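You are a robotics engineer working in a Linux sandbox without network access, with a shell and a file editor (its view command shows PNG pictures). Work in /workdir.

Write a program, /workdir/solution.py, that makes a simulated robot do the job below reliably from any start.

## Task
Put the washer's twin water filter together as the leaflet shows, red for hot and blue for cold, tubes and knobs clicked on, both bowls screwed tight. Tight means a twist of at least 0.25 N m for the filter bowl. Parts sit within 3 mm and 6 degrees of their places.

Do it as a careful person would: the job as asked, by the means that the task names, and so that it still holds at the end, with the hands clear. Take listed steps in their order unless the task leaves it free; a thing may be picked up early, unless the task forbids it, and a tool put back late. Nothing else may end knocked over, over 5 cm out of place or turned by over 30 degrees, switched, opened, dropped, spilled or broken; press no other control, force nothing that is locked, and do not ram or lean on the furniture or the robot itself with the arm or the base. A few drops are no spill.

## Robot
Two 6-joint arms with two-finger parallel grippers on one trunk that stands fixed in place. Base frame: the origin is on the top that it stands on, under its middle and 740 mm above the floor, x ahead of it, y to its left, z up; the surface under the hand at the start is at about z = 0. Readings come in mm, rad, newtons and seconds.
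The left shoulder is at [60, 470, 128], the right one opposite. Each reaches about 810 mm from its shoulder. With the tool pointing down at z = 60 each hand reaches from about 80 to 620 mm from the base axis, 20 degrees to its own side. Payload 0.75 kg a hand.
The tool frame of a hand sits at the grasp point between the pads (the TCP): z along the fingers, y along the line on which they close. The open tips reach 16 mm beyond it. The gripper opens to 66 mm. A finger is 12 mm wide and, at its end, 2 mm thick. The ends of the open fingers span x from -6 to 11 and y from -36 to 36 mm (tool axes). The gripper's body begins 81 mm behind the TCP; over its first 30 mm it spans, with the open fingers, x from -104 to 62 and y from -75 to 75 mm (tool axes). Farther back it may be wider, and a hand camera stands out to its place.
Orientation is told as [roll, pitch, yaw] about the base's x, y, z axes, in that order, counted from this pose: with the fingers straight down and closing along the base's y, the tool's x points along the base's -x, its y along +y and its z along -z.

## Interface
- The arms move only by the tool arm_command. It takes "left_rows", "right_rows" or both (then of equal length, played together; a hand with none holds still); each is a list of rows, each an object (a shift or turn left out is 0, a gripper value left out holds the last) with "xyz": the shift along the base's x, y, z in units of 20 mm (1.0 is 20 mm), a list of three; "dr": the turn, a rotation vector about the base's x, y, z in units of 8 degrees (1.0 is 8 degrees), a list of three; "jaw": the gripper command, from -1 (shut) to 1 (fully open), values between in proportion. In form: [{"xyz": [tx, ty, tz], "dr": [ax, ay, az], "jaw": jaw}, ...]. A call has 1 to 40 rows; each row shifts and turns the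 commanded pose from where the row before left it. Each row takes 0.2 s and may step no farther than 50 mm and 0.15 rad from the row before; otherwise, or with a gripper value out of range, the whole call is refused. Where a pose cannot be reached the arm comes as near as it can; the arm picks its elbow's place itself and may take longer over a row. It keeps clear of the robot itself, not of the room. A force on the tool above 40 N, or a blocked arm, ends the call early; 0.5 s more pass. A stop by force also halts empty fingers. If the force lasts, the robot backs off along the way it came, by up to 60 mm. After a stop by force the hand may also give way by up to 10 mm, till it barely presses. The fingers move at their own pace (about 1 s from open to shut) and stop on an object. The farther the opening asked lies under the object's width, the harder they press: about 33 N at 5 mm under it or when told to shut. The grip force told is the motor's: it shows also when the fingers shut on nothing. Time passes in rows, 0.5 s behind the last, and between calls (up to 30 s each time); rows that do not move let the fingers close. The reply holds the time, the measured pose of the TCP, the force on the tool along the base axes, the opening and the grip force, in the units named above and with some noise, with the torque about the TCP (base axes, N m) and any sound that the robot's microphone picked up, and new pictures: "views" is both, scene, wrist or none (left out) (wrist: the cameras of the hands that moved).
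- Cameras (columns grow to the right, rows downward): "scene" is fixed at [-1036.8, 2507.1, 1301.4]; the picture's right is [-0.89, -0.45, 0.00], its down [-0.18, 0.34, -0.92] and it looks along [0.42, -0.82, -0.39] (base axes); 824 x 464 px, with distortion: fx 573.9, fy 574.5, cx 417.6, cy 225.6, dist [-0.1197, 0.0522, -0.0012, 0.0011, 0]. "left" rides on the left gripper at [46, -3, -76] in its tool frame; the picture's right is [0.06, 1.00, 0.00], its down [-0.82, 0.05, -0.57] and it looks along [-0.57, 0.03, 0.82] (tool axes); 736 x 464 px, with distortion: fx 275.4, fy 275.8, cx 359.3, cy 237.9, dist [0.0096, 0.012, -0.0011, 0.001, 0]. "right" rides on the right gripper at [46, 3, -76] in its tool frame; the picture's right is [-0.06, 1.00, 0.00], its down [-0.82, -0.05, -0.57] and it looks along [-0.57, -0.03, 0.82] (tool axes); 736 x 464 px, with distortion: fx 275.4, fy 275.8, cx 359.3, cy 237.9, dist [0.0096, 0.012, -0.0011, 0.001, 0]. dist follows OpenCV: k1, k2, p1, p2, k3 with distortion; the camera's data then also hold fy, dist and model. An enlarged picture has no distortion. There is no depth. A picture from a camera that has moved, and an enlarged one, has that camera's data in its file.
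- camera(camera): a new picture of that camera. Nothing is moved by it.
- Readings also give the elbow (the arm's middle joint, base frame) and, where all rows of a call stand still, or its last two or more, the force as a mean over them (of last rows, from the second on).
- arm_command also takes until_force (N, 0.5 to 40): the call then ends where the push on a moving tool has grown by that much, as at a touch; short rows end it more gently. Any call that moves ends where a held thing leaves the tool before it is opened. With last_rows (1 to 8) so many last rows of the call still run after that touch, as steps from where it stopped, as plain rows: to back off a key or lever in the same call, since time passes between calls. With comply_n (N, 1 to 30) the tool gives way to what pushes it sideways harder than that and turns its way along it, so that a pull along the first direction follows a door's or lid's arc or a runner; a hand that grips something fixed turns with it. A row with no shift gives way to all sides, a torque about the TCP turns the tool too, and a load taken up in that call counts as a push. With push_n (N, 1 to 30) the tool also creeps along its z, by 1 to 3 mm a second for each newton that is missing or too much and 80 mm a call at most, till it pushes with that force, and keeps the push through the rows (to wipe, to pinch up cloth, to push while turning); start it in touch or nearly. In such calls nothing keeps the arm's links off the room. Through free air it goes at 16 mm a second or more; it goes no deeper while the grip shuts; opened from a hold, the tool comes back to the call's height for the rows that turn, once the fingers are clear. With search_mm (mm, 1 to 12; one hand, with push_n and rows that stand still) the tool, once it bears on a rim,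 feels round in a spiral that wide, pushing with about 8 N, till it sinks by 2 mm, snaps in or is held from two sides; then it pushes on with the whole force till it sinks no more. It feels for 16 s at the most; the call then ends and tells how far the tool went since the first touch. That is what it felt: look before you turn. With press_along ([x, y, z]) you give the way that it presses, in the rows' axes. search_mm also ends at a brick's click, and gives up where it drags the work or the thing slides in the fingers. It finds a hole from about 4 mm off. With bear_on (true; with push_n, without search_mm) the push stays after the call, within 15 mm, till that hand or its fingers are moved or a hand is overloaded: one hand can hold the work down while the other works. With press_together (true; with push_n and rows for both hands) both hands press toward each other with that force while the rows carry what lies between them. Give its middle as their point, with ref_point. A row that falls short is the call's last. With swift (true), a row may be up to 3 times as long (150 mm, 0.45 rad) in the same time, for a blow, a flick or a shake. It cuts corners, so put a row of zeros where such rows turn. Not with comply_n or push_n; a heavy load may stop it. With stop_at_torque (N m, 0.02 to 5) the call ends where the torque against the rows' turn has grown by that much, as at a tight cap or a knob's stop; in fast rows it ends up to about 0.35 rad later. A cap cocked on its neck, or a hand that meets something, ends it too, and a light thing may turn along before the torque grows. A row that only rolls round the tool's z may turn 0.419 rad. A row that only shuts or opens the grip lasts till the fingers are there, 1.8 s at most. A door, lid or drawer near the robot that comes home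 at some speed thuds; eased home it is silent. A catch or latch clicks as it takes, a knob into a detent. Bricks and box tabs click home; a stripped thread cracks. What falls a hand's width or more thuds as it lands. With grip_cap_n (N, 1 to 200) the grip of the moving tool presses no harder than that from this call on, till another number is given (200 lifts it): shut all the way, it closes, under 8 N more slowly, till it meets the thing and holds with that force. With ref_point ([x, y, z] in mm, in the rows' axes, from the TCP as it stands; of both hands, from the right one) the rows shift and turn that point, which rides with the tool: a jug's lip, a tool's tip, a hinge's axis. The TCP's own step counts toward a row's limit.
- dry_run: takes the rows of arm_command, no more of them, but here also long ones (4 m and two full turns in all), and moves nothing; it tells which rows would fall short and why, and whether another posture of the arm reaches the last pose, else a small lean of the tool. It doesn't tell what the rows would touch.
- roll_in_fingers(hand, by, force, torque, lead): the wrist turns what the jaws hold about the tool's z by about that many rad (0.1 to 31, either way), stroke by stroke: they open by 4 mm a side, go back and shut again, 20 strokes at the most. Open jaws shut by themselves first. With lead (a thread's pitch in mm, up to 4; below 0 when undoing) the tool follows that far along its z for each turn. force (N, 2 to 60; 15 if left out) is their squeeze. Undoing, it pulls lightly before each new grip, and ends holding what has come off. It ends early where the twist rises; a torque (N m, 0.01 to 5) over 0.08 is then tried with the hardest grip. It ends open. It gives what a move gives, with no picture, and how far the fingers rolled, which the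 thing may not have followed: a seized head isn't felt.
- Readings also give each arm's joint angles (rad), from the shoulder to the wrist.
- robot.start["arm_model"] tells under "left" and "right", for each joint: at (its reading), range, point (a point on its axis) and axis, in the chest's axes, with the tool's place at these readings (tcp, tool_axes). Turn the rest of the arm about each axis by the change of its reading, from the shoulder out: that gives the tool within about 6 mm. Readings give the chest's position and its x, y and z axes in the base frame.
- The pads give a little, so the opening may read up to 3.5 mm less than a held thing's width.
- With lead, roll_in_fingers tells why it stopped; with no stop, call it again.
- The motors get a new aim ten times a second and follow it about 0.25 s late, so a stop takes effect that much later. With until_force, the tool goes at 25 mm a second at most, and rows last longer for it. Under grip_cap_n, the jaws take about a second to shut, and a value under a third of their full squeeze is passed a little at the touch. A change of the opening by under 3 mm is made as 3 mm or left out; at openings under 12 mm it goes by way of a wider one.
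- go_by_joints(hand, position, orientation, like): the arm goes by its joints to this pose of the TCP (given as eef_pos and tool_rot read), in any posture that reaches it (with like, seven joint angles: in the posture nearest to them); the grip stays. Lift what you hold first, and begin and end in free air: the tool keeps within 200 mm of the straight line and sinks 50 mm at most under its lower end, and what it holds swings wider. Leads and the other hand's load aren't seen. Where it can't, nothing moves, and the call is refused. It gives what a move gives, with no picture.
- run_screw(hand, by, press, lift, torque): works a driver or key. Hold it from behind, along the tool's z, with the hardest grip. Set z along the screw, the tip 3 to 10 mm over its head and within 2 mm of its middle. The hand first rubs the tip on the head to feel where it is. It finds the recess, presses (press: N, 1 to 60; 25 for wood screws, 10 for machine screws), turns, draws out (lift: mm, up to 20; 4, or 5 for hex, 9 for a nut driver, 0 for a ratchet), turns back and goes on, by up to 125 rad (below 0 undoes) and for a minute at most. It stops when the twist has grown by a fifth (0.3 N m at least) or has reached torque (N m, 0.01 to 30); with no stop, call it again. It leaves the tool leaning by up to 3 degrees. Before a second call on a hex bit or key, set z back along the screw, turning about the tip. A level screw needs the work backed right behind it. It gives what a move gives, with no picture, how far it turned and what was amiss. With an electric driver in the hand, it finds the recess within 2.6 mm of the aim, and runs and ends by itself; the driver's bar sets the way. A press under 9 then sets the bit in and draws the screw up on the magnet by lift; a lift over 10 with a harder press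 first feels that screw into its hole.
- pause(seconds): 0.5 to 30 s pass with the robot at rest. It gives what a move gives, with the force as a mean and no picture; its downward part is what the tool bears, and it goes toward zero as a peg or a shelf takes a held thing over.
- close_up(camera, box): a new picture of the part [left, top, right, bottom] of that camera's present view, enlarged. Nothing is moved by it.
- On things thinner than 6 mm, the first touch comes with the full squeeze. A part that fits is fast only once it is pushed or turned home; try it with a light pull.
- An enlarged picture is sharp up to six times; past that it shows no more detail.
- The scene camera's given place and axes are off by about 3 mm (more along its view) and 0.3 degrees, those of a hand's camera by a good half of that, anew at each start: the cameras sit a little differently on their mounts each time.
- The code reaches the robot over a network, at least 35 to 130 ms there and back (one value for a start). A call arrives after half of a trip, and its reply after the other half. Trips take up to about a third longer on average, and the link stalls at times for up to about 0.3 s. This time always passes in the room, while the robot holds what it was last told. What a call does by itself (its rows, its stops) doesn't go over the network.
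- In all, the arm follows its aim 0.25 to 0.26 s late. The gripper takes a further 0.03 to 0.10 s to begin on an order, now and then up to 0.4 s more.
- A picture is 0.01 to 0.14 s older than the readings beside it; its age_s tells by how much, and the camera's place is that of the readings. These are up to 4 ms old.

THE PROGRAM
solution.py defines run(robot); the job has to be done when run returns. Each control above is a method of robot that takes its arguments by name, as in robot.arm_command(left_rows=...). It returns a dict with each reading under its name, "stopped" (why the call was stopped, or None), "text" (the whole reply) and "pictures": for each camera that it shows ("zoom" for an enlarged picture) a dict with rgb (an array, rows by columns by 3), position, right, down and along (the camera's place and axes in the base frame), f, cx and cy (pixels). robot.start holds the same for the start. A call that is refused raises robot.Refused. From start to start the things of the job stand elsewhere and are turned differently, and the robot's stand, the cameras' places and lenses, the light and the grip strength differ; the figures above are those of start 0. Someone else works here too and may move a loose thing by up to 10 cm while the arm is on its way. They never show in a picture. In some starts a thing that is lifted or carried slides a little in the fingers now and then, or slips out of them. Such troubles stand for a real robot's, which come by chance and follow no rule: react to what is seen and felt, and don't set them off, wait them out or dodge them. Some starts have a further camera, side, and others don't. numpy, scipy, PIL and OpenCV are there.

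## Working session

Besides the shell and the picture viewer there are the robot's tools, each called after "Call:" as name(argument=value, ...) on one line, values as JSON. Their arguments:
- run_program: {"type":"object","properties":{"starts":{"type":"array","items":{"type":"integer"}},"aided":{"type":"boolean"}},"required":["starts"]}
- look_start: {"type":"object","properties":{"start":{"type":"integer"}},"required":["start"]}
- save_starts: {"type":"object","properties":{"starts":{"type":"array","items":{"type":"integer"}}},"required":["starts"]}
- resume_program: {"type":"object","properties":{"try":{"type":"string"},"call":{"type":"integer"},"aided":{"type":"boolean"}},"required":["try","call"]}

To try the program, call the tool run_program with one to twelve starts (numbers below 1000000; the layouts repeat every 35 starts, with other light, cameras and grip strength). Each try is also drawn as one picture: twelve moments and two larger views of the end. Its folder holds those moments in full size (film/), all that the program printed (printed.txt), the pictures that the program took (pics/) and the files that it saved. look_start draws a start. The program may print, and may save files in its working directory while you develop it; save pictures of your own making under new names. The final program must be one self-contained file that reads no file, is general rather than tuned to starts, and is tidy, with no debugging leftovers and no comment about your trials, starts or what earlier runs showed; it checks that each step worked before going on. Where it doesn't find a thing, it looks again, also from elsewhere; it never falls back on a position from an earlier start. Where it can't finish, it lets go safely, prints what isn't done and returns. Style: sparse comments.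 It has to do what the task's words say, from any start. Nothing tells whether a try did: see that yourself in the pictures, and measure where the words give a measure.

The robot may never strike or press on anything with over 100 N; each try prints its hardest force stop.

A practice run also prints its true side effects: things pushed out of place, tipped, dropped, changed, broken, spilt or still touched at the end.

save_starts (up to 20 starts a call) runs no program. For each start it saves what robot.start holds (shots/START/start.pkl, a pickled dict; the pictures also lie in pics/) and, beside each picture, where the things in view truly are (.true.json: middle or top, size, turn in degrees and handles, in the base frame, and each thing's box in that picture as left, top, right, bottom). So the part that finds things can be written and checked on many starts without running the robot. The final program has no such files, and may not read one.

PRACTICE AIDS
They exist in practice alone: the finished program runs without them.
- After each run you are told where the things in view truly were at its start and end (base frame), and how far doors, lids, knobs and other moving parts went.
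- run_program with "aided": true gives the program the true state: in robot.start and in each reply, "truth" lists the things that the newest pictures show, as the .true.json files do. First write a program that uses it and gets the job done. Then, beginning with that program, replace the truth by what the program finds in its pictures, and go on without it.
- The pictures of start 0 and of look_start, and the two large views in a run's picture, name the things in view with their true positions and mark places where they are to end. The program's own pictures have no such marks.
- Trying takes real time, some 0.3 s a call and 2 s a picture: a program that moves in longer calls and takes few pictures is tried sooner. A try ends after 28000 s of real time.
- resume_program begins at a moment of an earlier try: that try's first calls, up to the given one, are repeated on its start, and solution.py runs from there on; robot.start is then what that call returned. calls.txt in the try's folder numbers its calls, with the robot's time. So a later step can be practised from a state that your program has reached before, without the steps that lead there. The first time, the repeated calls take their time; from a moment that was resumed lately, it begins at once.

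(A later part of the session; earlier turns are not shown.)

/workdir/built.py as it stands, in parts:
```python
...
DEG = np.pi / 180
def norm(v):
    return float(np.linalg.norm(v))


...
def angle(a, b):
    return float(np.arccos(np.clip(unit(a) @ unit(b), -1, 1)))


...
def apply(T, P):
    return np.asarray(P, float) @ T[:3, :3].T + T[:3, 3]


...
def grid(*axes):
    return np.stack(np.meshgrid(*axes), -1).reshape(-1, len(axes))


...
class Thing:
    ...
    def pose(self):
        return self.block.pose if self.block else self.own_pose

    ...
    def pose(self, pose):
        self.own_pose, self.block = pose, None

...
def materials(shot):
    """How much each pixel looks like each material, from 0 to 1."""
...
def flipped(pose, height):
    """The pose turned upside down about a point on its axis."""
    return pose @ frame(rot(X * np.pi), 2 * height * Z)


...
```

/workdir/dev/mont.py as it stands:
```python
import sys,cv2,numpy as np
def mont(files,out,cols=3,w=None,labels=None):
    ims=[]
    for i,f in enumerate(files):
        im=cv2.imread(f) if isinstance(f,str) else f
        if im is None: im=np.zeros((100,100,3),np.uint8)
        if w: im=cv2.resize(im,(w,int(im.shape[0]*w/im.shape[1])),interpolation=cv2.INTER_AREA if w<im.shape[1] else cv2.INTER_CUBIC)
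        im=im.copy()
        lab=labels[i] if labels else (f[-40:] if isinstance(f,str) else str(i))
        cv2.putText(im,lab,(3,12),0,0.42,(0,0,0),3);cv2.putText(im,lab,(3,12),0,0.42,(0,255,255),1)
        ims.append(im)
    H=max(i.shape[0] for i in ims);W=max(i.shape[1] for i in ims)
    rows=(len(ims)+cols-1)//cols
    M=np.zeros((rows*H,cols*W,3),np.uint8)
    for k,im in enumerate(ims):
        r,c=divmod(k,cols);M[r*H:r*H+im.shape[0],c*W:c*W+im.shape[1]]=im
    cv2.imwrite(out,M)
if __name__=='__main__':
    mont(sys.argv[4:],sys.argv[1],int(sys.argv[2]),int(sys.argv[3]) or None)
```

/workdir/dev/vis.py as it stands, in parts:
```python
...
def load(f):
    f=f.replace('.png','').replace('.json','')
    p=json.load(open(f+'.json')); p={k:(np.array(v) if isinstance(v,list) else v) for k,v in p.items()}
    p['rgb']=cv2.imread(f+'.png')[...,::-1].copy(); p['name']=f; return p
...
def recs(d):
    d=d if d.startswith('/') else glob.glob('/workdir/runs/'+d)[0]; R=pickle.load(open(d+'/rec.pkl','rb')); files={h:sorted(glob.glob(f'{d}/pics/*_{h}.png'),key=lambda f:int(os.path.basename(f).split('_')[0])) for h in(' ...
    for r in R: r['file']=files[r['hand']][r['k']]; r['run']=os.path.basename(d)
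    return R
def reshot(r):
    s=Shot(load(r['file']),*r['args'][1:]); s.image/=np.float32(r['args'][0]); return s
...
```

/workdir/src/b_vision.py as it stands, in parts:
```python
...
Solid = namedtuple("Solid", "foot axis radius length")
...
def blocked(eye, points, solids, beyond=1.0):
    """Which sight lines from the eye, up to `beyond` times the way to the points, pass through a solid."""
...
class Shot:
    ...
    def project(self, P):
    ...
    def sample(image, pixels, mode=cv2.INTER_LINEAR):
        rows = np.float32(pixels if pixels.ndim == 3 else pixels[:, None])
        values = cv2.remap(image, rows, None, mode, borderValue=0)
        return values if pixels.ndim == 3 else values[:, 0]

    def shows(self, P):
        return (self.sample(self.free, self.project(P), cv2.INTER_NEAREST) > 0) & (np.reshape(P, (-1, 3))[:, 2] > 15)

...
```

```bash
cd /workdir/dev; cat > t32.py <<'E'
from vis import *
def collar_share(shot, pose, solids, dark):
    a, z = grid(np.arange(36) * 10 * DEG, (4, 10)).T
    normals = np.c_[np.cos(a), np.sin(a), 0 * a]
    points = apply(pose, 26.5 * normals + np.outer(z, Z))
    shown = shot.shows(points) & ~blocked(np.zeros(3), points, solids)
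    facing=(normals @ pose[:3,:3].T * points).sum(1)<0
    v=shot.sample(dark, shot.project(points))
    return v @ shown / max(shown.sum(), 20), v@(shown&facing)/max((shown&facing).sum(),10), shown.sum()
if __name__=='__main__':
  out=[]
  for d in sorted(glob.glob('/workdir/runs/0[34]*/rec.pkl')):
    d=os.path.dirname(d)
    if not os.path.isdir(d+'/pics') or d.split('/')[-1]<'038' or '045' in d: continue
    try: R=recs(d)
    except Exception as e: continue
    for r in R:
        fs=[f for f in r['fits'] if f['what'][0]=='bowl' and f['how']=='lock' and f['support']>0.4]
        if not fs or not r['truth']: continue
        s=None; done=[]
        for f in sorted(fs,key=lambda f:-f['support']):
            W=r['camera']@f['pose']; c=apply(W,45.5*Z)
            if any(norm(c-x)<30 for x in done): continue
            done.append(c)
            ts=[t for t in r['truth'] if t['name']=='filter bowl' and norm(np.array(t['centre'])-c)<25]
            if not ts: continue
            s=s or reshot(r); dark=materials(s)['rubber']; S=[Solid(*x) for x in f['solids']]
            a=collar_share(s,f['pose'],S,dark); b=collar_share(s,flipped(f['pose'],45.5),S,dark)
            out.append(dict(run=r['run'],call=r['call'],file=r['file'],sup=f['support'],dist=norm(f['pose'][:3,3]),tilt=angle(W[:3,2],Z)/DEG,ttilt=ts[0]['tilt'],held=bool(r['load'] and r['load'][0]=='bowl' and norm(f['pose'][:3,3])<190),a=a,b=b,z=c[2]))
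  pickle.dump(out,open('/tmp/t32.pkl','wb'))
E
time python3 t32.py; ./r <<'E'
from vis import *
O=pickle.load(open('/tmp/t32.pkl','rb')); print(len(O))
for name,sel in(('lying',lambda o:not o['held'] and 45<o['tilt']<135),('standing',lambda o:not o['held'] and o['tilt']<45),('upturned',lambda o:not o['held'] and o['tilt']>135),('held',lambda o:o['held'])):
  for near in(True,False):
    S=[o for o in O if sel(o) and (o['dist']<260)==near]
    for k in(0,1):
        if S: print(name,'near' if near else 'far',k,len(S),np.percentile([o['a'][k]-o['b'][k] for o in S],[0,1,5,25,50,75]).round(2))
for o in sorted(O,key=lambda o:o['a'][1]-o['b'][1])[:25]: print(o['run'],o['call'],'sup %.2f d %d tilt %d/%d z %d'%(o['sup'],o['dist'],o['tilt'],o['ttilt'],o['z']),o['held'],np.round(o['a'],2),np.round(o['b'],2))
E
```

```text
2556
lying near 0 258 [-0.06  0.    0.    0.05  0.14  0.33]
lying near 1 258 [0.   0.   0.   0.1  0.35 0.7 ]
lying far 0 1485 [-0.84  0.    0.    0.26  0.47  0.76]
lying far 1 1485 [-0.96  0.    0.01  0.47  0.71  0.89]
standing near 0 278 [0.   0.   0.   0.   0.02 0.43]
standing near 1 278 [-0.04  0.    0.    0.    0.05  0.81]
standing far 0 21 [-0.   -0.    0.    0.    0.04  0.23]
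standing far 1 21 [0.   0.   0.   0.   0.09 0.6 ]
upturned near 0 1 [0. 0. 0. 0. 0. 0.]
upturned near 1 1 [0. 0. 0. 0. 0. 0.]
held near 0 513 [-0.01 -0.    0.    0.    0.02  0.13]
held near 1 513 [-0.    0.    0.    0.    0.08  0.39]
038_start3 178 sup 0.44 d 418 tilt 89/90 z 27 False [ 0.  0. 72.] [ 0.7   0.96 72.  ]
038_start6 243 sup 0.42 d 417 tilt 89/90 z 26 False [ 0.  0. 72.] [ 0.51  0.79 67.  ]
038_start1 214 sup 0.60 d 445 tilt 90/90 z 29 False [0. 0. 0.] [ 0.65  0.69 72.  ]
038_start1 230 sup 0.49 d 405 tilt 90/90 z 28 False [ 0.  0. 72.] [ 0.84  0.69 59.  ]
038_start3 197 sup 0.59 d 652 tilt 90/90 z 26 False [ 0.  0. 72.] [ 0.21  0.42 72.  ]
038_start6 223 sup 0.57 d 473 tilt 90/90 z 25 False [ 0.  0. 72.] [ 0.22  0.39 60.  ]
038_start1 212 sup 0.59 d 483 tilt 89/90 z 28 False [ 0.  0. 72.] [ 0.18  0.04 72.  ]
038_start1 210 sup 0.46 d 448 tilt 89/90 z 27 False [ 0.  0. 72.] [ 0.32  0.04 49.  ]
042_start301 335 sup 0.87 d 238 tilt 0/0 z 44 False [ 0.02  0.   72.  ] [ 0.01  0.04 72.  ]
038_start1 232 sup 0.55 d 409 tilt 90/90 z 29 False [ 0.  0. 32.] [ 0.24  0.02 72.  ]
038_start3 216 sup 0.58 d 417 tilt 90/90 z 26 False [ 0.  0. 52.] [ 0.01  0.02 72.  ]
038_start3 214 sup 0.48 d 358 tilt 90/90 z 28 False [ 0.  0. 72.] [ 0.01  0.02 72.  ]
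039_start199 453 sup 0.57 d 166 tilt 0/0 z 89 True [ 0.  0. 72.] [ 0.  0. 52.]
041_start274 158 sup 0.51 d 546 tilt 89/90 z 29 False [ 0.  0. 72.] [ 0.  0. 72.]
038_start1 122 sup 0.83 d 423 tilt 88/90 z 25 False [ 0.  0. 25.] [ 0.  0. 72.]
038_start1 184 sup 0.92 d 169 tilt 88/90 z 30 False [ 0.  0. 72.] [ 0.  0. 72.]
038_start1 234 sup 0.40 d 362 tilt 90/90 z 27 False [ 0.  0. 56.] [ 0.  0. 72.]
038_start3 112 sup 0.92 d 339 tilt 89/90 z 27 False [0. 0. 0.] [ 0.  0. 72.]
038_start3 180 sup 0.71 d 406 tilt 89/90 z 28 False [0. 0. 0.] [ 0.  0. 72.]
038_start37 133 sup 0.92 d 374 tilt 89/90 z 25 False [0.07 0.   7.  ] [ 0.  0. 72.]
038_start37 187 sup 0.43 d 250 tilt 179/90 z 45 False [ 0.  0. 28.] [ 0.  0. 32.]
038_start37 209 sup 0.73 d 453 tilt 89/90 z 26 False [ 0.  0. 52.] [ 0.  0. 70.]
038_start4 14 sup 0.99 d 450 tilt 90/90 z 30 False [0. 0. 0.] [ 0.  0. 72.]
038_start4 33 sup 0.94 d 471 tilt 89/90 z 28 False [0. 0. 0.] [ 0.  0. 72.]
038_start4 56 sup 0.66 d 389 tilt 89/90 z 27 False [ 0.  0. 16.] [ 0.  0. 72.]
real	1m10.604s
user	1m4.434s
sys	0m1.035s
```

```bash
cd /workdir/dev; python3 - <<'E'
s=open('t32.py').read()
a=s.index('    v=shot.sample'); b=s.index("if __name__")
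s=s[:a]+'''    v=shot.sample(shot.image, shot.project(points)).mean(1)
    f=lambda m: np.median(v[m]) if m.sum()>8 else np.nan
    return f(shown), f(shown&facing), shown.sum()
'''+s[b:]
open('t32.py','w').write(s)
E
python3 t32.py; ./r <<'E'
from vis import *
O=pickle.load(open('/tmp/t32.pkl','rb')); print(len(O))
for name,sel in(('lying',lambda o:not o['held'] and 45<o['tilt']<135),('standing',lambda o:not o['held'] and o['tilt']<45),('upturned',lambda o:not o['held'] and o['tilt']>135),('held',lambda o:o['held'])):
  for near in(True,False):
    S=[o for o in O if sel(o) and (o['dist']<260)==near]
    for k in(0,1):
        if S: print(name,'near' if near else 'far',k,len(S),'ratio',np.nanpercentile([o['a'][k]/o['b'][k] for o in S],[0,1,25,50,75,95,99,100]).round(2),'own',np.nanpercentile([o['a'][k] for o in S],[1,50,99]),'other',np.nanpercentile([o['b'][k] for o in S],[1,50,99]),np.isnan([o['a'][k]/o['b'][k] for o in S]).mean().round(2))
for o in sorted([o for o in O if o['a'][1]/o['b'][1]>0],key=lambda o:-o['a'][1]/o['b'][1])[:25]: print(o['run'],o['call'],'sup %.2f d %d tilt %d/%d z %d'%(o['sup'],o['dist'],o['tilt'],o['ttilt'],o['z']),o['held'],np.round(o['a'],2),np.round(o['b'],2))
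E
```

```text
2556
lying near 0 258 ratio [0.14 0.2  0.6  0.77 0.86 0.97 1.03 1.04] own [0.17 0.73 1.22] other [0.67 0.98 1.55] 0.02
lying near 1 258 ratio [0.16 0.18 0.37 0.49 0.59 0.76 0.84 0.89] own [0.17 0.45 0.99] other [0.67 1.   1.66] 0.06
lying far 0 1485 ratio [0.16 0.21 0.37 0.48 0.69 0.86 1.01 2.45] own [0.23 0.4  0.9 ] other [0.62 0.82 1.39] 0.04
lying far 1 1485 ratio [0.15 0.22 0.35 0.4  0.46 0.61 0.81 2.66] own [0.22 0.34 0.71] other [0.63 0.83 1.41] 0.09
standing near 0 278 ratio [0.19 0.24 0.57 0.84 0.98 1.04 1.12 1.15] own [0.22 0.69 1.18] other [0.62 0.84 1.31] 0.0
standing near 1 278 ratio [0.09 0.16 0.39 0.88 1.07 1.17 1.23 1.29] own [0.15 0.65 1.  ] other [0.53 0.75 1.35] 0.0
standing far 0 21 ratio [0.53 0.54 0.78 0.89 0.96 1.07 1.17 1.2 ] own [0.41 0.67 1.14] other [0.66 0.8  1.14] 0.0
standing far 1 21 ratio [0.3  0.31 0.47 0.82 0.92 1.02 1.08 1.09] own [0.23 0.56 0.89] other [0.56 0.71 0.98] 0.14
upturned near 0 1 ratio [1.01 1.01 1.01 1.01 1.01 1.01 1.01 1.01] own [0.8 0.8 0.8] other [0.79 0.79 0.79] 0.0
upturned near 1 1 ratio [0.94 0.94 0.94 0.94 0.94 0.94 0.94 0.94] own [0.76 0.76 0.76] other [0.81 0.81 0.81] 0.0
held near 0 513 ratio [0.19 0.26 0.78 0.85 0.94 0.99 1.03 1.08] own [0.23 0.73 1.32] other [0.63 0.84 1.41] 0.0
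held near 1 513 ratio [0.16 0.2  0.6  0.7  0.81 1.02 1.11 1.15] own [0.18 0.55 1.02] other [0.55 0.79 1.45] 0.05
038_start6 243 sup 0.42 d 417 tilt 89/90 z 26 False [ 0.86  0.85 72.  ] [ 0.37  0.32 67.  ]
038_start3 178 sup 0.44 d 418 tilt 89/90 z 27 False [ 0.82  0.82 72.  ] [ 0.34  0.31 72.  ]
038_start1 230 sup 0.49 d 405 tilt 90/90 z 28 False [ 0.76  0.76 72.  ] [ 0.31  0.35 59.  ]
038_start6 223 sup 0.57 d 473 tilt 90/90 z 25 False [ 0.76  0.78 72.  ] [ 0.49  0.4  60.  ]
038_start3 197 sup 0.59 d 652 tilt 90/90 z 26 False [ 0.71  0.74 72.  ] [ 0.59  0.39 72.  ]
038_start1 232 sup 0.55 d 409 tilt 90/90 z 29 False [ 0.81  1.07 32.  ] [ 0.58  0.72 72.  ]
038_start3 216 sup 0.58 d 417 tilt 90/90 z 26 False [ 0.83  0.8  52.  ] [ 0.67  0.56 72.  ]
041_start274 158 sup 0.51 d 546 tilt 89/90 z 29 False [ 1.03  0.97 72.  ] [ 0.73  0.75 72.  ]
039_start93 413 sup 0.57 d 160 tilt 0/0 z 44 False [ 0.64  0.74 72.  ] [ 0.69  0.57 72.  ]
042_start331 515 sup 0.60 d 192 tilt 0/0 z 45 False [ 0.63  0.73 72.  ] [ 0.78  0.58 72.  ]
039_start186 332 sup 0.70 d 182 tilt 0/0 z 43 False [ 0.66  0.74 72.  ] [ 0.79  0.59 70.  ]
039_start161 349 sup 0.76 d 163 tilt 1/0 z 43 False [ 0.65  0.74 72.  ] [ 0.8   0.61 72.  ]
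039_start105 610 sup 0.80 d 198 tilt 0/0 z 45 False [ 0.74  0.84 72.  ] [ 0.84  0.69 72.  ]
039_start144 423 sup 0.74 d 193 tilt 0/0 z 44 False [ 0.71  0.79 72.  ] [ 0.76  0.65 72.  ]
042_start331 513 sup 0.64 d 232 tilt 0/0 z 42 False [ 0.63  0.7  72.  ] [ 0.8   0.59 72.  ]
039_start105 608 sup 0.73 d 236 tilt 0/0 z 45 False [ 0.75  0.83 72.  ] [ 0.86  0.7  72.  ]
043_start340 399 sup 0.82 d 192 tilt 0/0 z 46 False [ 0.79  0.87 72.  ] [ 0.74  0.74 72.  ]
038_start3 214 sup 0.48 d 358 tilt 90/90 z 28 False [ 0.85  0.86 72.  ] [ 0.85  0.73 72.  ]
043_start372 453 sup 0.94 d 194 tilt 0/0 z 45 False [ 0.9   0.99 72.  ] [ 0.85  0.84 72.  ]
042_start305 493 sup 0.89 d 231 tilt 0/0 z 43 False [ 0.88  1.   72.  ] [ 0.92  0.86 72.  ]
042_start331 432 sup 0.84 d 193 tilt 0/0 z 44 False [ 0.88  0.98 72.  ] [ 0.84  0.83 72.  ]
041_start289 521 sup 0.60 d 178 tilt 0/0 z 45 False [ 0.63  0.68 72.  ] [ 0.69  0.58 72.  ]
039_start93 416 sup 0.87 d 240 tilt 0/0 z 43 False [ 0.87  0.98 72.  ] [ 0.88  0.84 72.  ]
040_start225 463 sup 0.89 d 231 tilt 0/0 z 45 False [ 0.85  0.9  72.  ] [ 0.75  0.77 72.  ]
040_start225 465 sup 0.85 d 195 tilt 0/0 z 44 False [ 0.82  0.88 72.  ] [ 0.72  0.75 72.  ]
```

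```bash
cd /workdir && ls && wc -l src/* && cat mk.sh && cat src/f_world.py
```

```text
__pycache__
backup
built.py
dev
mk.sh
pics
runs
shots
solution.py
src
start0
truth_tab.py
    99 src/a_head.py
   293 src/b_vision.py
   107 src/c_parts.py
   112 src/c_search.py
    85 src/c_sweep.py
   103 src/d_arm.py
   206 src/e_hand.py
   116 src/f_space.py
   172 src/f_world.py
   137 src/g_bench.py
   207 src/h_plan.py
   529 src/k_job.py
  2166 total
#!/bin/bash
cd /workdir; if [ -n "$1" ]; then cat src/[a-z]_*.py dev/x_head.py dev/x_aid.py dev/$1.py > solution.py; else cat src/[a-z]_*.py > solution.py; fi; python3 -m py_compile solution.py && wc -l solution.py


STEPS = [(kind, colour) for kind in (SEAL, TUBE, CARTRIDGE, BOWL, KNOB) for colour in SIDES]


def seat_of(kind, colour):
    return frame(p=(SIDES[colour] * (VALVE if kind is KNOB else HEAD), 0, kind.seat))


def part_for(kind, colour):
    return kind, colour if kind in (CARTRIDGE, KNOB) else None


class World:
    """What stands on the table, and how it is found in views."""

    def __init__(self):
        self.calibration, self.found_manifold = Calibration(), False
        self.loose, self.fitted, self.leaflet, self.emptied = [], [], [], []

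    @property
    def manifold(self):
        return self.calibration.manifold()

    def manifold_bodies(self):
        stems = [Solid(s * VALVE * X, Z, 4, STEM_TOP) for s in (-1, 1)]
        bodies = [moved(self.manifold, solid) for solid in BRASS_SOLIDS + stems]
        return bodies + [Box(self.manifold @ frame(p=5 * Z), np.array([160, 60, 5]))] if self.found_manifold else []

    def labels(self):
        return [Box(self.manifold @ frame(p=(s * 90, -46, 10)), np.array([63, 15, 1])) for s in (-1, 1)]

    def parts(self, without=None):
        """All parts and blocks but one, given as a loose thing or as a step."""
        fitted = [Thing(*step, self.manifold @ seat_of(*step)) for step in self.fitted if step != without]
        return fitted + [thing for thing in self.loose if thing is not without]

    def hiding(self, view, thing=None):
        """What may hide a thing, or else the manifold, in the camera's frame."""
        solids = view.robot + [other.solid for other in self.parts(thing) if other.kind not in (BLOCK, SEAL)]
        solids += self.manifold_bodies() if thing else []
        return [moved(inv(view.camera), solid) for solid in solids if isinstance(solid, Solid)]

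    def take_away(self, thing):
        self.loose.remove(thing)
        self.emptied.append(thing.block)

    def missing(self, held):
        """Kind and colour of each thing that should be on the table and has not been found there."""
        wanted = [part_for(*step) for step in STEPS if step not in self.fitted] + [(BLOCK, None)] * 2
        for thing in self.loose + held:
            wanted.remove(part_for(thing.kind, thing.colour))
        return wanted

    def match(self, view, thing, poses, play):
        """Fits a resting thing near one of these poses: its pose, the support, and the share of it in view."""
        guess = Thing(thing.kind, None, poses[0])
        prior = guess.leeway(guess.centre, play, play, 0.7, 0.5, 0.5, 8)
        solids = self.hiding(view, thing)
        solids += [moved(inv(view.camera), thing.block.solid._replace(radius=26))] if thing.block else []
        fit = view.shot.lock(thing.outline, [inv(view.camera) @ pose for pose in poses], prior, solids, thing.contrast)
        pose = view.camera @ fit.pose
        rests = abs(pose[2, 3] - guess.pose[2, 3]) < 16 and abs(angle(pose[:3, 2], Z) - angle(guess.axis, Z)) < 0.2
        return pose, fit.support * rests, fit.seen / (len(thing.outline(inv(fit.pose)[:3, 3]).points) + 1)

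    def shown(self, view, thing):
        """The share of a thing that a view should show."""
        points = apply(inv(view.camera), skin(thing.solid))
        return np.mean(view.shot.shows(points) & ~blocked(np.zeros(3), points, self.hiding(view, thing)))

    def best_views(self, views, thing):
        rated = [(self.shown(view, thing), norm(view.camera[:3, 3] - thing.centre), view) for view in views]
        far = 220 if thing.fallen and thing.kind is TUBE else 700
        rated = sorted([r for r in rated if r[0] > 0.6 and r[1] < far], key=lambda r: r[1] / r[0] ** 2)
        return [view for _, _, view in rated[:3]]

    def sight(self, view, thing):
        """Measures a loose thing from near by; False if it is not seen there."""
        thing = thing.block or thing
        tilt, tries = (5, 8000) if thing.fallen else (1.5, 2000)
        prior, solids = thing.leeway(thing.centre, 4, 4, 3, tilt, tilt, 4), self.hiding(view, thing)
        fit = view.shot.lock(thing.outline, [inv(view.camera) @ thing.pose], prior, solids, thing.contrast, tries)
        if fit.support > 0.4:
            thing.move(view.camera @ fit.pose)
        return fit.support > 0.4

    def confirm(self, views, thing):
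        """Measures a thing in the best views of it and gives their support, NaN if no view should show it."""
        fits = [self.match(view, thing, [thing.pose], 7) for view in self.best_views(views, thing)]
        good = [pose for pose, support, _ in fits if support > 0.55]
        if good and not thing.block:
            thing.move(good[0])
        return np.median([support for _, support, _ in fits]) if fits else np.nan

    def explain(self, views, view, material, ray, wanted):
        """The wanted thing that accounts best for a patch, with its merit."""
        best, colour = (0.5, None), material if material in PAINTS else None
        for kind, mark in MARKS[material]:
            for tilt, trust in TILTS[kind].items() if (kind, colour) in wanted else ():
                poses = list(stances(kind, mark, tilt, view.camera[:3, 3], ray))
                thing = Thing(kind, colour, poses[0], fallen=trust != 1)
                if trust < best[0] or any(distances(thing.centre[None], box) < 0 for box in self.leaflet):
                    continue
                thing.pose, support, share = self.match(view, thing, poses, 9)
                if support * min(share + 0.4, 1) > 0.5:
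                    best = max(best, (trust * self.confirm(views, thing), thing), key=lambda pair: pair[0])
        return best

    def candidates(self, views, material, wanted):
        """Things that account for the patches of a material, each with its merit."""
        known = [thing.solid for thing in self.parts()] + self.labels()
        known += [] if material in PAINTS else self.leaflet
        known += self.manifold_bodies() if material in ("wood", "grey") else []
        seeds, found = [(*patch, view) for view in views for patch in patches(view, material, known)], []
        for distance, ray, view in sorted(seeds, key=lambda seed: seed[0]):
            eye = view.camera[:3, 3]
            explained = [thing.solid._replace(radius=thing.kind.radius + 8) for _, thing in found]
            if not blocked(eye, np.array([eye + 2 * distance * ray]), explained)[0]:
                found += [pair for pair in [self.explain(views, view, material, ray, wanted)] if pair[1]]
        return found

    def hunt(self, views, kind, colour, point):
        """Things that a fallen part may be, in any pose round a point, each with its merit."""
        known = [thing.solid for thing in self.parts() if thing.kind is kind or thing.kind not in (BLOCK, SEAL)]
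        known, found = known + self.leaflet + (self.labels() if colour else []), []
        for score, pose in sweep(evidence_in(views, kind, colour, known), kind, point):
            if kind is TUBE:
                ways = pose, flipped(pose, 47.5)
                pose = max(ways, key=lambda T: 2 * T[2, 2] + sum(plain_end(view, T) for view in views))
            thing = Thing(kind, colour, pose, fallen=True)
            if kind is not TUBE and score > 0.25:
                for view in self.best_views(views, thing)[::-1]:
                    self.sight(view, thing)
                support = self.confirm(views, thing)
                score = max(support, (support + score) / 2)
            if kind in (SEAL, CARTRIDGE) and thing.axis[2] < 0:
                thing.pose = flipped(thing.pose, kind.length / 2)
            found += [(score, thing)] if score > (0.48 if kind is TUBE else 0.55) else []
        return sorted(found, key=lambda pair: -pair[0])[:1]

    def adopt(self, found, held):
        for _, thing in sorted(found, key=lambda pair: -pair[0]):
            alone = all(norm(thing.centre - other.centre) > 20 for other in self.parts())
            if alone and (thing.kind, thing.colour) in self.missing(held):
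                self.loose.append(thing)

    def update(self, views, held, point=None):
        """Measures the known things anew and looks for missing ones, round a point also for fallen ones.

        One view alone does not rule a thing out.
        """
        supports = {thing: self.confirm(views, thing) for thing in self.loose if not thing.block}
        doubted = [thing for thing in self.loose if supports[thing.block or thing] < 0.4]
        self.loose = [thing for thing in self.loose if thing not in doubted]
        for material, marks in MARKS.items():
            if material == "red" and point is not None:
                for kind, colour in [part for part in self.missing(held) if part[0] in SIGNS]:
                    self.adopt(self.hunt(views, kind, colour, point), held)
            if (KNOB, material) in self.missing(held):
                knob = Thing(KNOB, material, self.manifold @ seat_of(KNOB, material), fallen=True)
                self.adopt([pair for pair in [(self.confirm(views, knob), knob)] if pair[0] > 0.6], held)
            wanted = self.missing(held)
            if any((kind, material if material in PAINTS else None) in wanted for kind, _ in marks):
                self.adopt(self.candidates(views, material, wanted), held)
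            if material == "wood" and (TUBE, None) in wanted:
                tubes = [Thing(TUBE, None, None, thing) for thing in self.loose
                         if thing.kind is BLOCK and thing not in self.emptied]
                rated = [(self.confirm(views, tube), tube) for tube in tubes]
                self.adopt([pair for pair in rated if pair[0] > 0.3], held)
        if len(views) == 1:
            self.adopt([(0, thing) for thing in doubted if not thing.block], held)
            self.adopt([(0, thing) for thing in doubted if thing.block in self.loose], held)
```

```bash
cd /workdir && cat dev/t32.py && cat src/c_sweep.py && cat dev/vis.py && cat dev/r
```

```text
from vis import *
def collar_share(shot, pose, solids, dark):
    a, z = grid(np.arange(36) * 10 * DEG, (4, 10)).T
    normals = np.c_[np.cos(a), np.sin(a), 0 * a]
    points = apply(pose, 26.5 * normals + np.outer(z, Z))
    shown = shot.shows(points) & ~blocked(np.zeros(3), points, solids)
    facing=(normals @ pose[:3,:3].T * points).sum(1)<0
    v=shot.sample(shot.image, shot.project(points)).mean(1)
    f=lambda m: np.median(v[m]) if m.sum()>8 else np.nan
    return f(shown), f(shown&facing), shown.sum()
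if __name__=='__main__':
  out=[]
  for d in sorted(glob.glob('/workdir/runs/0[34]*/rec.pkl')):
    d=os.path.dirname(d)
    if not os.path.isdir(d+'/pics') or d.split('/')[-1]<'038' or '045' in d: continue
    try: R=recs(d)
    except Exception as e: continue
    for r in R:
        fs=[f for f in r['fits'] if f['what'][0]=='bowl' and f['how']=='lock' and f['support']>0.4]
        if not fs or not r['truth']: continue
        s=None; done=[]
        for f in sorted(fs,key=lambda f:-f['support']):
            W=r['camera']@f['pose']; c=apply(W,45.5*Z)
            if any(norm(c-x)<30 for x in done): continue
            done.append(c)
            ts=[t for t in r['truth'] if t['name']=='filter bowl' and norm(np.array(t['centre'])-c)<25]
            if not ts: continue
            s=s or reshot(r); dark=materials(s)['rubber']; S=[Solid(*x) for x in f['solids']]
            a=collar_share(s,f['pose'],S,dark); b=collar_share(s,flipped(f['pose'],45.5),S,dark)
            out.append(dict(run=r['run'],call=r['call'],file=r['file'],sup=f['support'],dist=norm(f['pose'][:3,3]),tilt=angle(W[:3,2],Z)/DEG,ttilt=ts[0]['tilt'],held=bool(r['load'] and r['load'][0]=='bowl' and norm(f['pose'][:3,3])<190),a=a,b=b,z=c[2]))
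  pickle.dump(out,open('/tmp/t32.pkl','wb'))


# Circles round a part's axis on which its material shows, or does not: radius, height, weight.
SIGNS = {SEAL: [(26.6, 4.5, 1), (17, 4.5, -0.3), (36, 4.5, -0.3)],
         TUBE: [(3, 26, 0.25), (3, 40, 0.25), (3, 55, 0.25), (3, 69, 0.25),
                (3, 12, -0.2), (3, 83, -0.2), (14, 35, -0.2), (14, 60, -0.2)],
         CARTRIDGE: [(15, 3.5, 0.5), (15, 64.5, 0.5), (10, 34, -0.3), (28, 3.5, -0.2), (28, 64.5, -0.2)],
         BOWL: [(20, 28, 0.3), (20, 55, 0.3), (18, 82, 0.4), (27, 6, -0.2), (15, 110, -0.2), (42, 55, -0.3)]}


def likeness(shot, kind, colour):
    """How much each pixel looks like a part, whatever lies behind it. A tube is known by its dots."""
    seen = materials(shot)
    r, g, b = cv2.split(shot.image + 0.04)
    light, neutral = (r + g + b) / 3, ramp(b / r, 0.55, 0.7) * ramp(b / r, 1.7, 1.4)
    if kind is SEAL:
        around = cv2.morphologyEx(light, cv2.MORPH_CLOSE, np.ones((21, 21), np.uint8))
        return neutral * seen["rubber"] * ramp(light / around, 0.92, 0.66)
    if kind is TUBE:
        smooth = np.log(cv2.GaussianBlur(light, (0, 0), 0.7))
        xx, yy, xy = (cv2.Sobel(smooth, -1, *order) / 4 for order in ((2, 0), (0, 2), (1, 1)))
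        pits = ramp((xx + yy) / 2 - np.hypot((xx - yy) / 2, xy), 0.004, 0.03)
        bright = ramp(cv2.blur(light, (7, 7)), 0.3, 0.45)
        return ramp(cv2.GaussianBlur(pits * neutral * bright, (0, 0), 2.5), 0.01, 0.13)
    return seen["grey"] * ramp(light, 0.6, 0.8) if kind is BOWL else seen[colour]


def evidence_in(views, kind, colour, known):
    """A function that gives, for rows of points, the mean likeness to a part in the views that show them."""
    maps = []
    for view in views:
        clear = view.shot.clear_of([apply(inv(view.camera), skin(body)) for body in known + view.robot])
        layers = np.dstack([likeness(view.shot, kind, colour) * clear, clear])
        maps.append(cv2.GaussianBlur(np.float32(layers), (0, 0), 1))

    def evidence(points):
        total = 0
        for (shot, camera, _), layers in zip(views, maps):
            total += shot.sample(layers, shot.project(apply(inv(camera), points)).reshape(len(points), -1, 2))
        return total[..., 0] / np.maximum(total[..., 1], 2.5)

    return evidence


def sweep(evidence, kind, point):
    """Likely poses of a fallen part round a point, with their scores: drawn at random, then bred from the best."""
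    rng, a = np.random.default_rng(0), np.arange(12) * np.pi / 6
    model = np.vstack([np.c_[r * np.cos(a + z), r * np.sin(a + z), np.full(12, z - kind.length / 2)]
                       for r, z, _ in SIGNS[kind]])
    weights = np.repeat([weight / 12 for _, _, weight in SIGNS[kind]], 12)
    cells = grid(*[np.arange(-240.0, 241, 4)] * 2, np.arange(4, 120, 4)) + flat(point)
    chance = np.float64(evidence(cells.reshape(-1, 121, 3))).ravel() ** 3 + 1e-9
    turns = Rotation.random(20000, rng).as_matrix()
    centres = rng.choice(cells, 20000, p=chance / chance.sum())
    centres -= np.einsum("nij,nj->ni", turns, rng.choice(model[weights > 0], 20000))
    for play, keep in ((6, 100), (4, 50), (2.5, 30), (1.5, 20), (1, 20), (0, 8)):
        axes = turns[:, :, 2]
        lowest = centres[:, 2] - np.hypot(*axes.T[:2]) * kind.radius - np.abs(axes[:, 2]) * kind.length / 2
        scores = evidence(model @ turns.transpose(0, 2, 1) + centres[:, None]) @ weights
        scores += np.minimum(lowest + 5, 0) / 20
        order, best = np.argsort(-scores), []
        while len(best) < keep and len(order):
            best.append(order[0])
            apart = np.linalg.norm(centres[order] - centres[order[0]], axis=1) > 20
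            order = order[apart | (axes[order] @ axes[order[0]] < 0.8)]
        found = [(scores[k], frame(turns[k], centres[k] - axes[k] * kind.length / 2)) for k in best]
        moves = rng.standard_normal((150 * len(best), 6)) * play
        moves[::150] = 0
        centres = np.repeat(centres[best], 150, 0) + moves[:, :3]
        turns = Rotation.from_rotvec(moves[:, 3:] / 30).as_matrix() @ np.repeat(turns[best], 150, 0)
    return found


def flipped(pose, height):
    """The pose turned upside down about a point on its axis."""
    return pose @ frame(rot(X * np.pi), 2 * height * Z)


def plain_end(view, pose):
    """How well the edges of a tube's plain end show in that pose, be it lighter or darker than its ground."""
    def wall(sign):
        return lambda eye: lathe([(0, 0, sign * BLACK), (8, 0, sign * BLACK), (8, 12, None), (8, 13, None)], eye, 2)

    found = [view.shot.edges(wall(sign), inv(view.camera) @ pose, 2.5, least=0.015) for sign in (1, -1)]
    return np.maximum(found[0][3], found[1][3]).mean() if found[0] else 0
import sys,glob,json,pickle,os
sys.path.insert(0,'/workdir/dev')
from mont import mont
_src=''.join(open(f).read() for f in sorted(glob.glob('/workdir/src/[a-z]_*.py')))
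exec(compile(_src,'/workdir/built.py','exec'),globals()); open('/workdir/built.py','w').write(_src)
np.set_printoptions(precision=2,suppress=True,linewidth=220)
def load(f):
    f=f.replace('.png','').replace('.json','')
    p=json.load(open(f+'.json')); p={k:(np.array(v) if isinstance(v,list) else v) for k,v in p.items()}
    p['rgb']=cv2.imread(f+'.png')[...,::-1].copy(); p['name']=f; return p
def campose(p): return frame(squared(np.c_[p['right'],p['down'],p['along']]),p['position'])
def toolpose(r,h):
    a=r[h+'_tool_rot']; return frame(rot(Z*a[2])@rot(Y*a[1])@rot(X*a[0])@DOWN,r[h+'_eef_pos'])
def overlay(shot,items,sc=1,mask=True,tone=140):
    im=np.clip(shot.image*np.array([1,.92,.72])*tone,0,255).astype(np.uint8)[...,::-1]
    im=cv2.resize(im,None,fx=sc,fy=sc,interpolation=cv2.INTER_CUBIC)
    if mask:
        cs,_=cv2.findContours(cv2.resize(shot.free,None,fx=sc,fy=sc,interpolation=cv2.INTER_NEAREST),cv2.RETR_LIST,cv2.CHAIN_APPROX_SIMPLE); cv2.drawContours(im,cs,-1,(255,0,255),1)
    for it in items:
        f,pose=it[:2]; e=shot.edges(f,pose,2,it[2] if len(it)>2 else (),it[3] if len(it)>3 else .02)
        if e is None: continue
        u=shot.project(apply(pose,e[0])); miss=np.abs(((u-e[2])*e[1]).sum(1))
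        for p,s,m in zip(u,e[3],miss): cv2.circle(im,tuple(np.round(((p+.5)*sc-.5)*16).astype(int).tolist()),14,(0,255,0) if s>.5 and m<1.2 else (0,0,255),-1,cv2.LINE_AA,4)
    return im
def runshots(d):
    """(hand, reply, picture) for every hand picture of a logged run"""
    L=pickle.load(open(d+'/log.pkl','rb')); files={h:sorted(glob.glob(f'{d}/pics/*_{h}.png'),key=lambda f:int(os.path.basename(f).split('_')[0])) for h in('left','right')}; k={'left':0,'right':0}; last=None
    for n,a,r in L:
        if 'left_eef_pos' in r: last=r
        for h in r['pictures']:
            if h in k: yield h,last,files[h][k[h]]; k[h]+=1
KINDS={k.name:k for k in(SEAL,TUBE,CARTRIDGE,BOWL,KNOB,BLOCK)}
def recs(d):
    d=d if d.startswith('/') else glob.glob('/workdir/runs/'+d)[0]; R=pickle.load(open(d+'/rec.pkl','rb')); files={h:sorted(glob.glob(f'{d}/pics/*_{h}.png'),key=lambda f:int(os.path.basename(f).split('_')[0])) for h in('left','right')}
    for r in R: r['file']=files[r['hand']][r['k']]; r['run']=os.path.basename(d)
    return R
def reshot(r):
    s=Shot(load(r['file']),*r['args'][1:]); s.image/=np.float32(r['args'][0]); return s
def outl(f): return Thing(KINDS[f['what'][0]],f['what'][1],frame()).outline if isinstance(f['what'],tuple) else globals().get(f['what'])
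def drawrec(r,sc=1,box=None):
    im=overlay(reshot(r),[(outl(f),f['pose'],[Solid(*x) for x in f['solids']]) for f in r['fits'] if outl(f)],sc,False)
    return im if box is None else im[int(box[1]*sc):int(box[3]*sc),int(box[0]*sc):int(box[2]*sc)]
_a=open('/workdir/dev/x_aid.py').read() if 'def true_thing' in open('/workdir/dev/x_aid.py').read() else ''
exec(_a[_a.index('def true_thing'):_a.index('def aided_setup')])
def truths(R,s=None):
    T={}
    for r in R:
        for t in r['truth'] or []: T[t['name'],tuple(t['centre'])]=t
    if s is not None:
        for t in all_truth(s): T[t['name'],tuple(t['centre'])]=t
    U=[]
    for t in T.values():
        if not any(u['name']==t['name'] and norm(np.subtract(u['centre'],t['centre']))<3 for u in U): U.append(t)
    return U
SURVEYS=(38,45,48,53,55,57,59,62,64,68)
#!/bin/bash
cd /workdir/dev; export OMP_NUM_THREADS=1 PYTHONPATH=/workdir/dev:$PYTHONPATH; cat > /tmp/_r$$.py; python3 /tmp/_r$$.py "$@"
```

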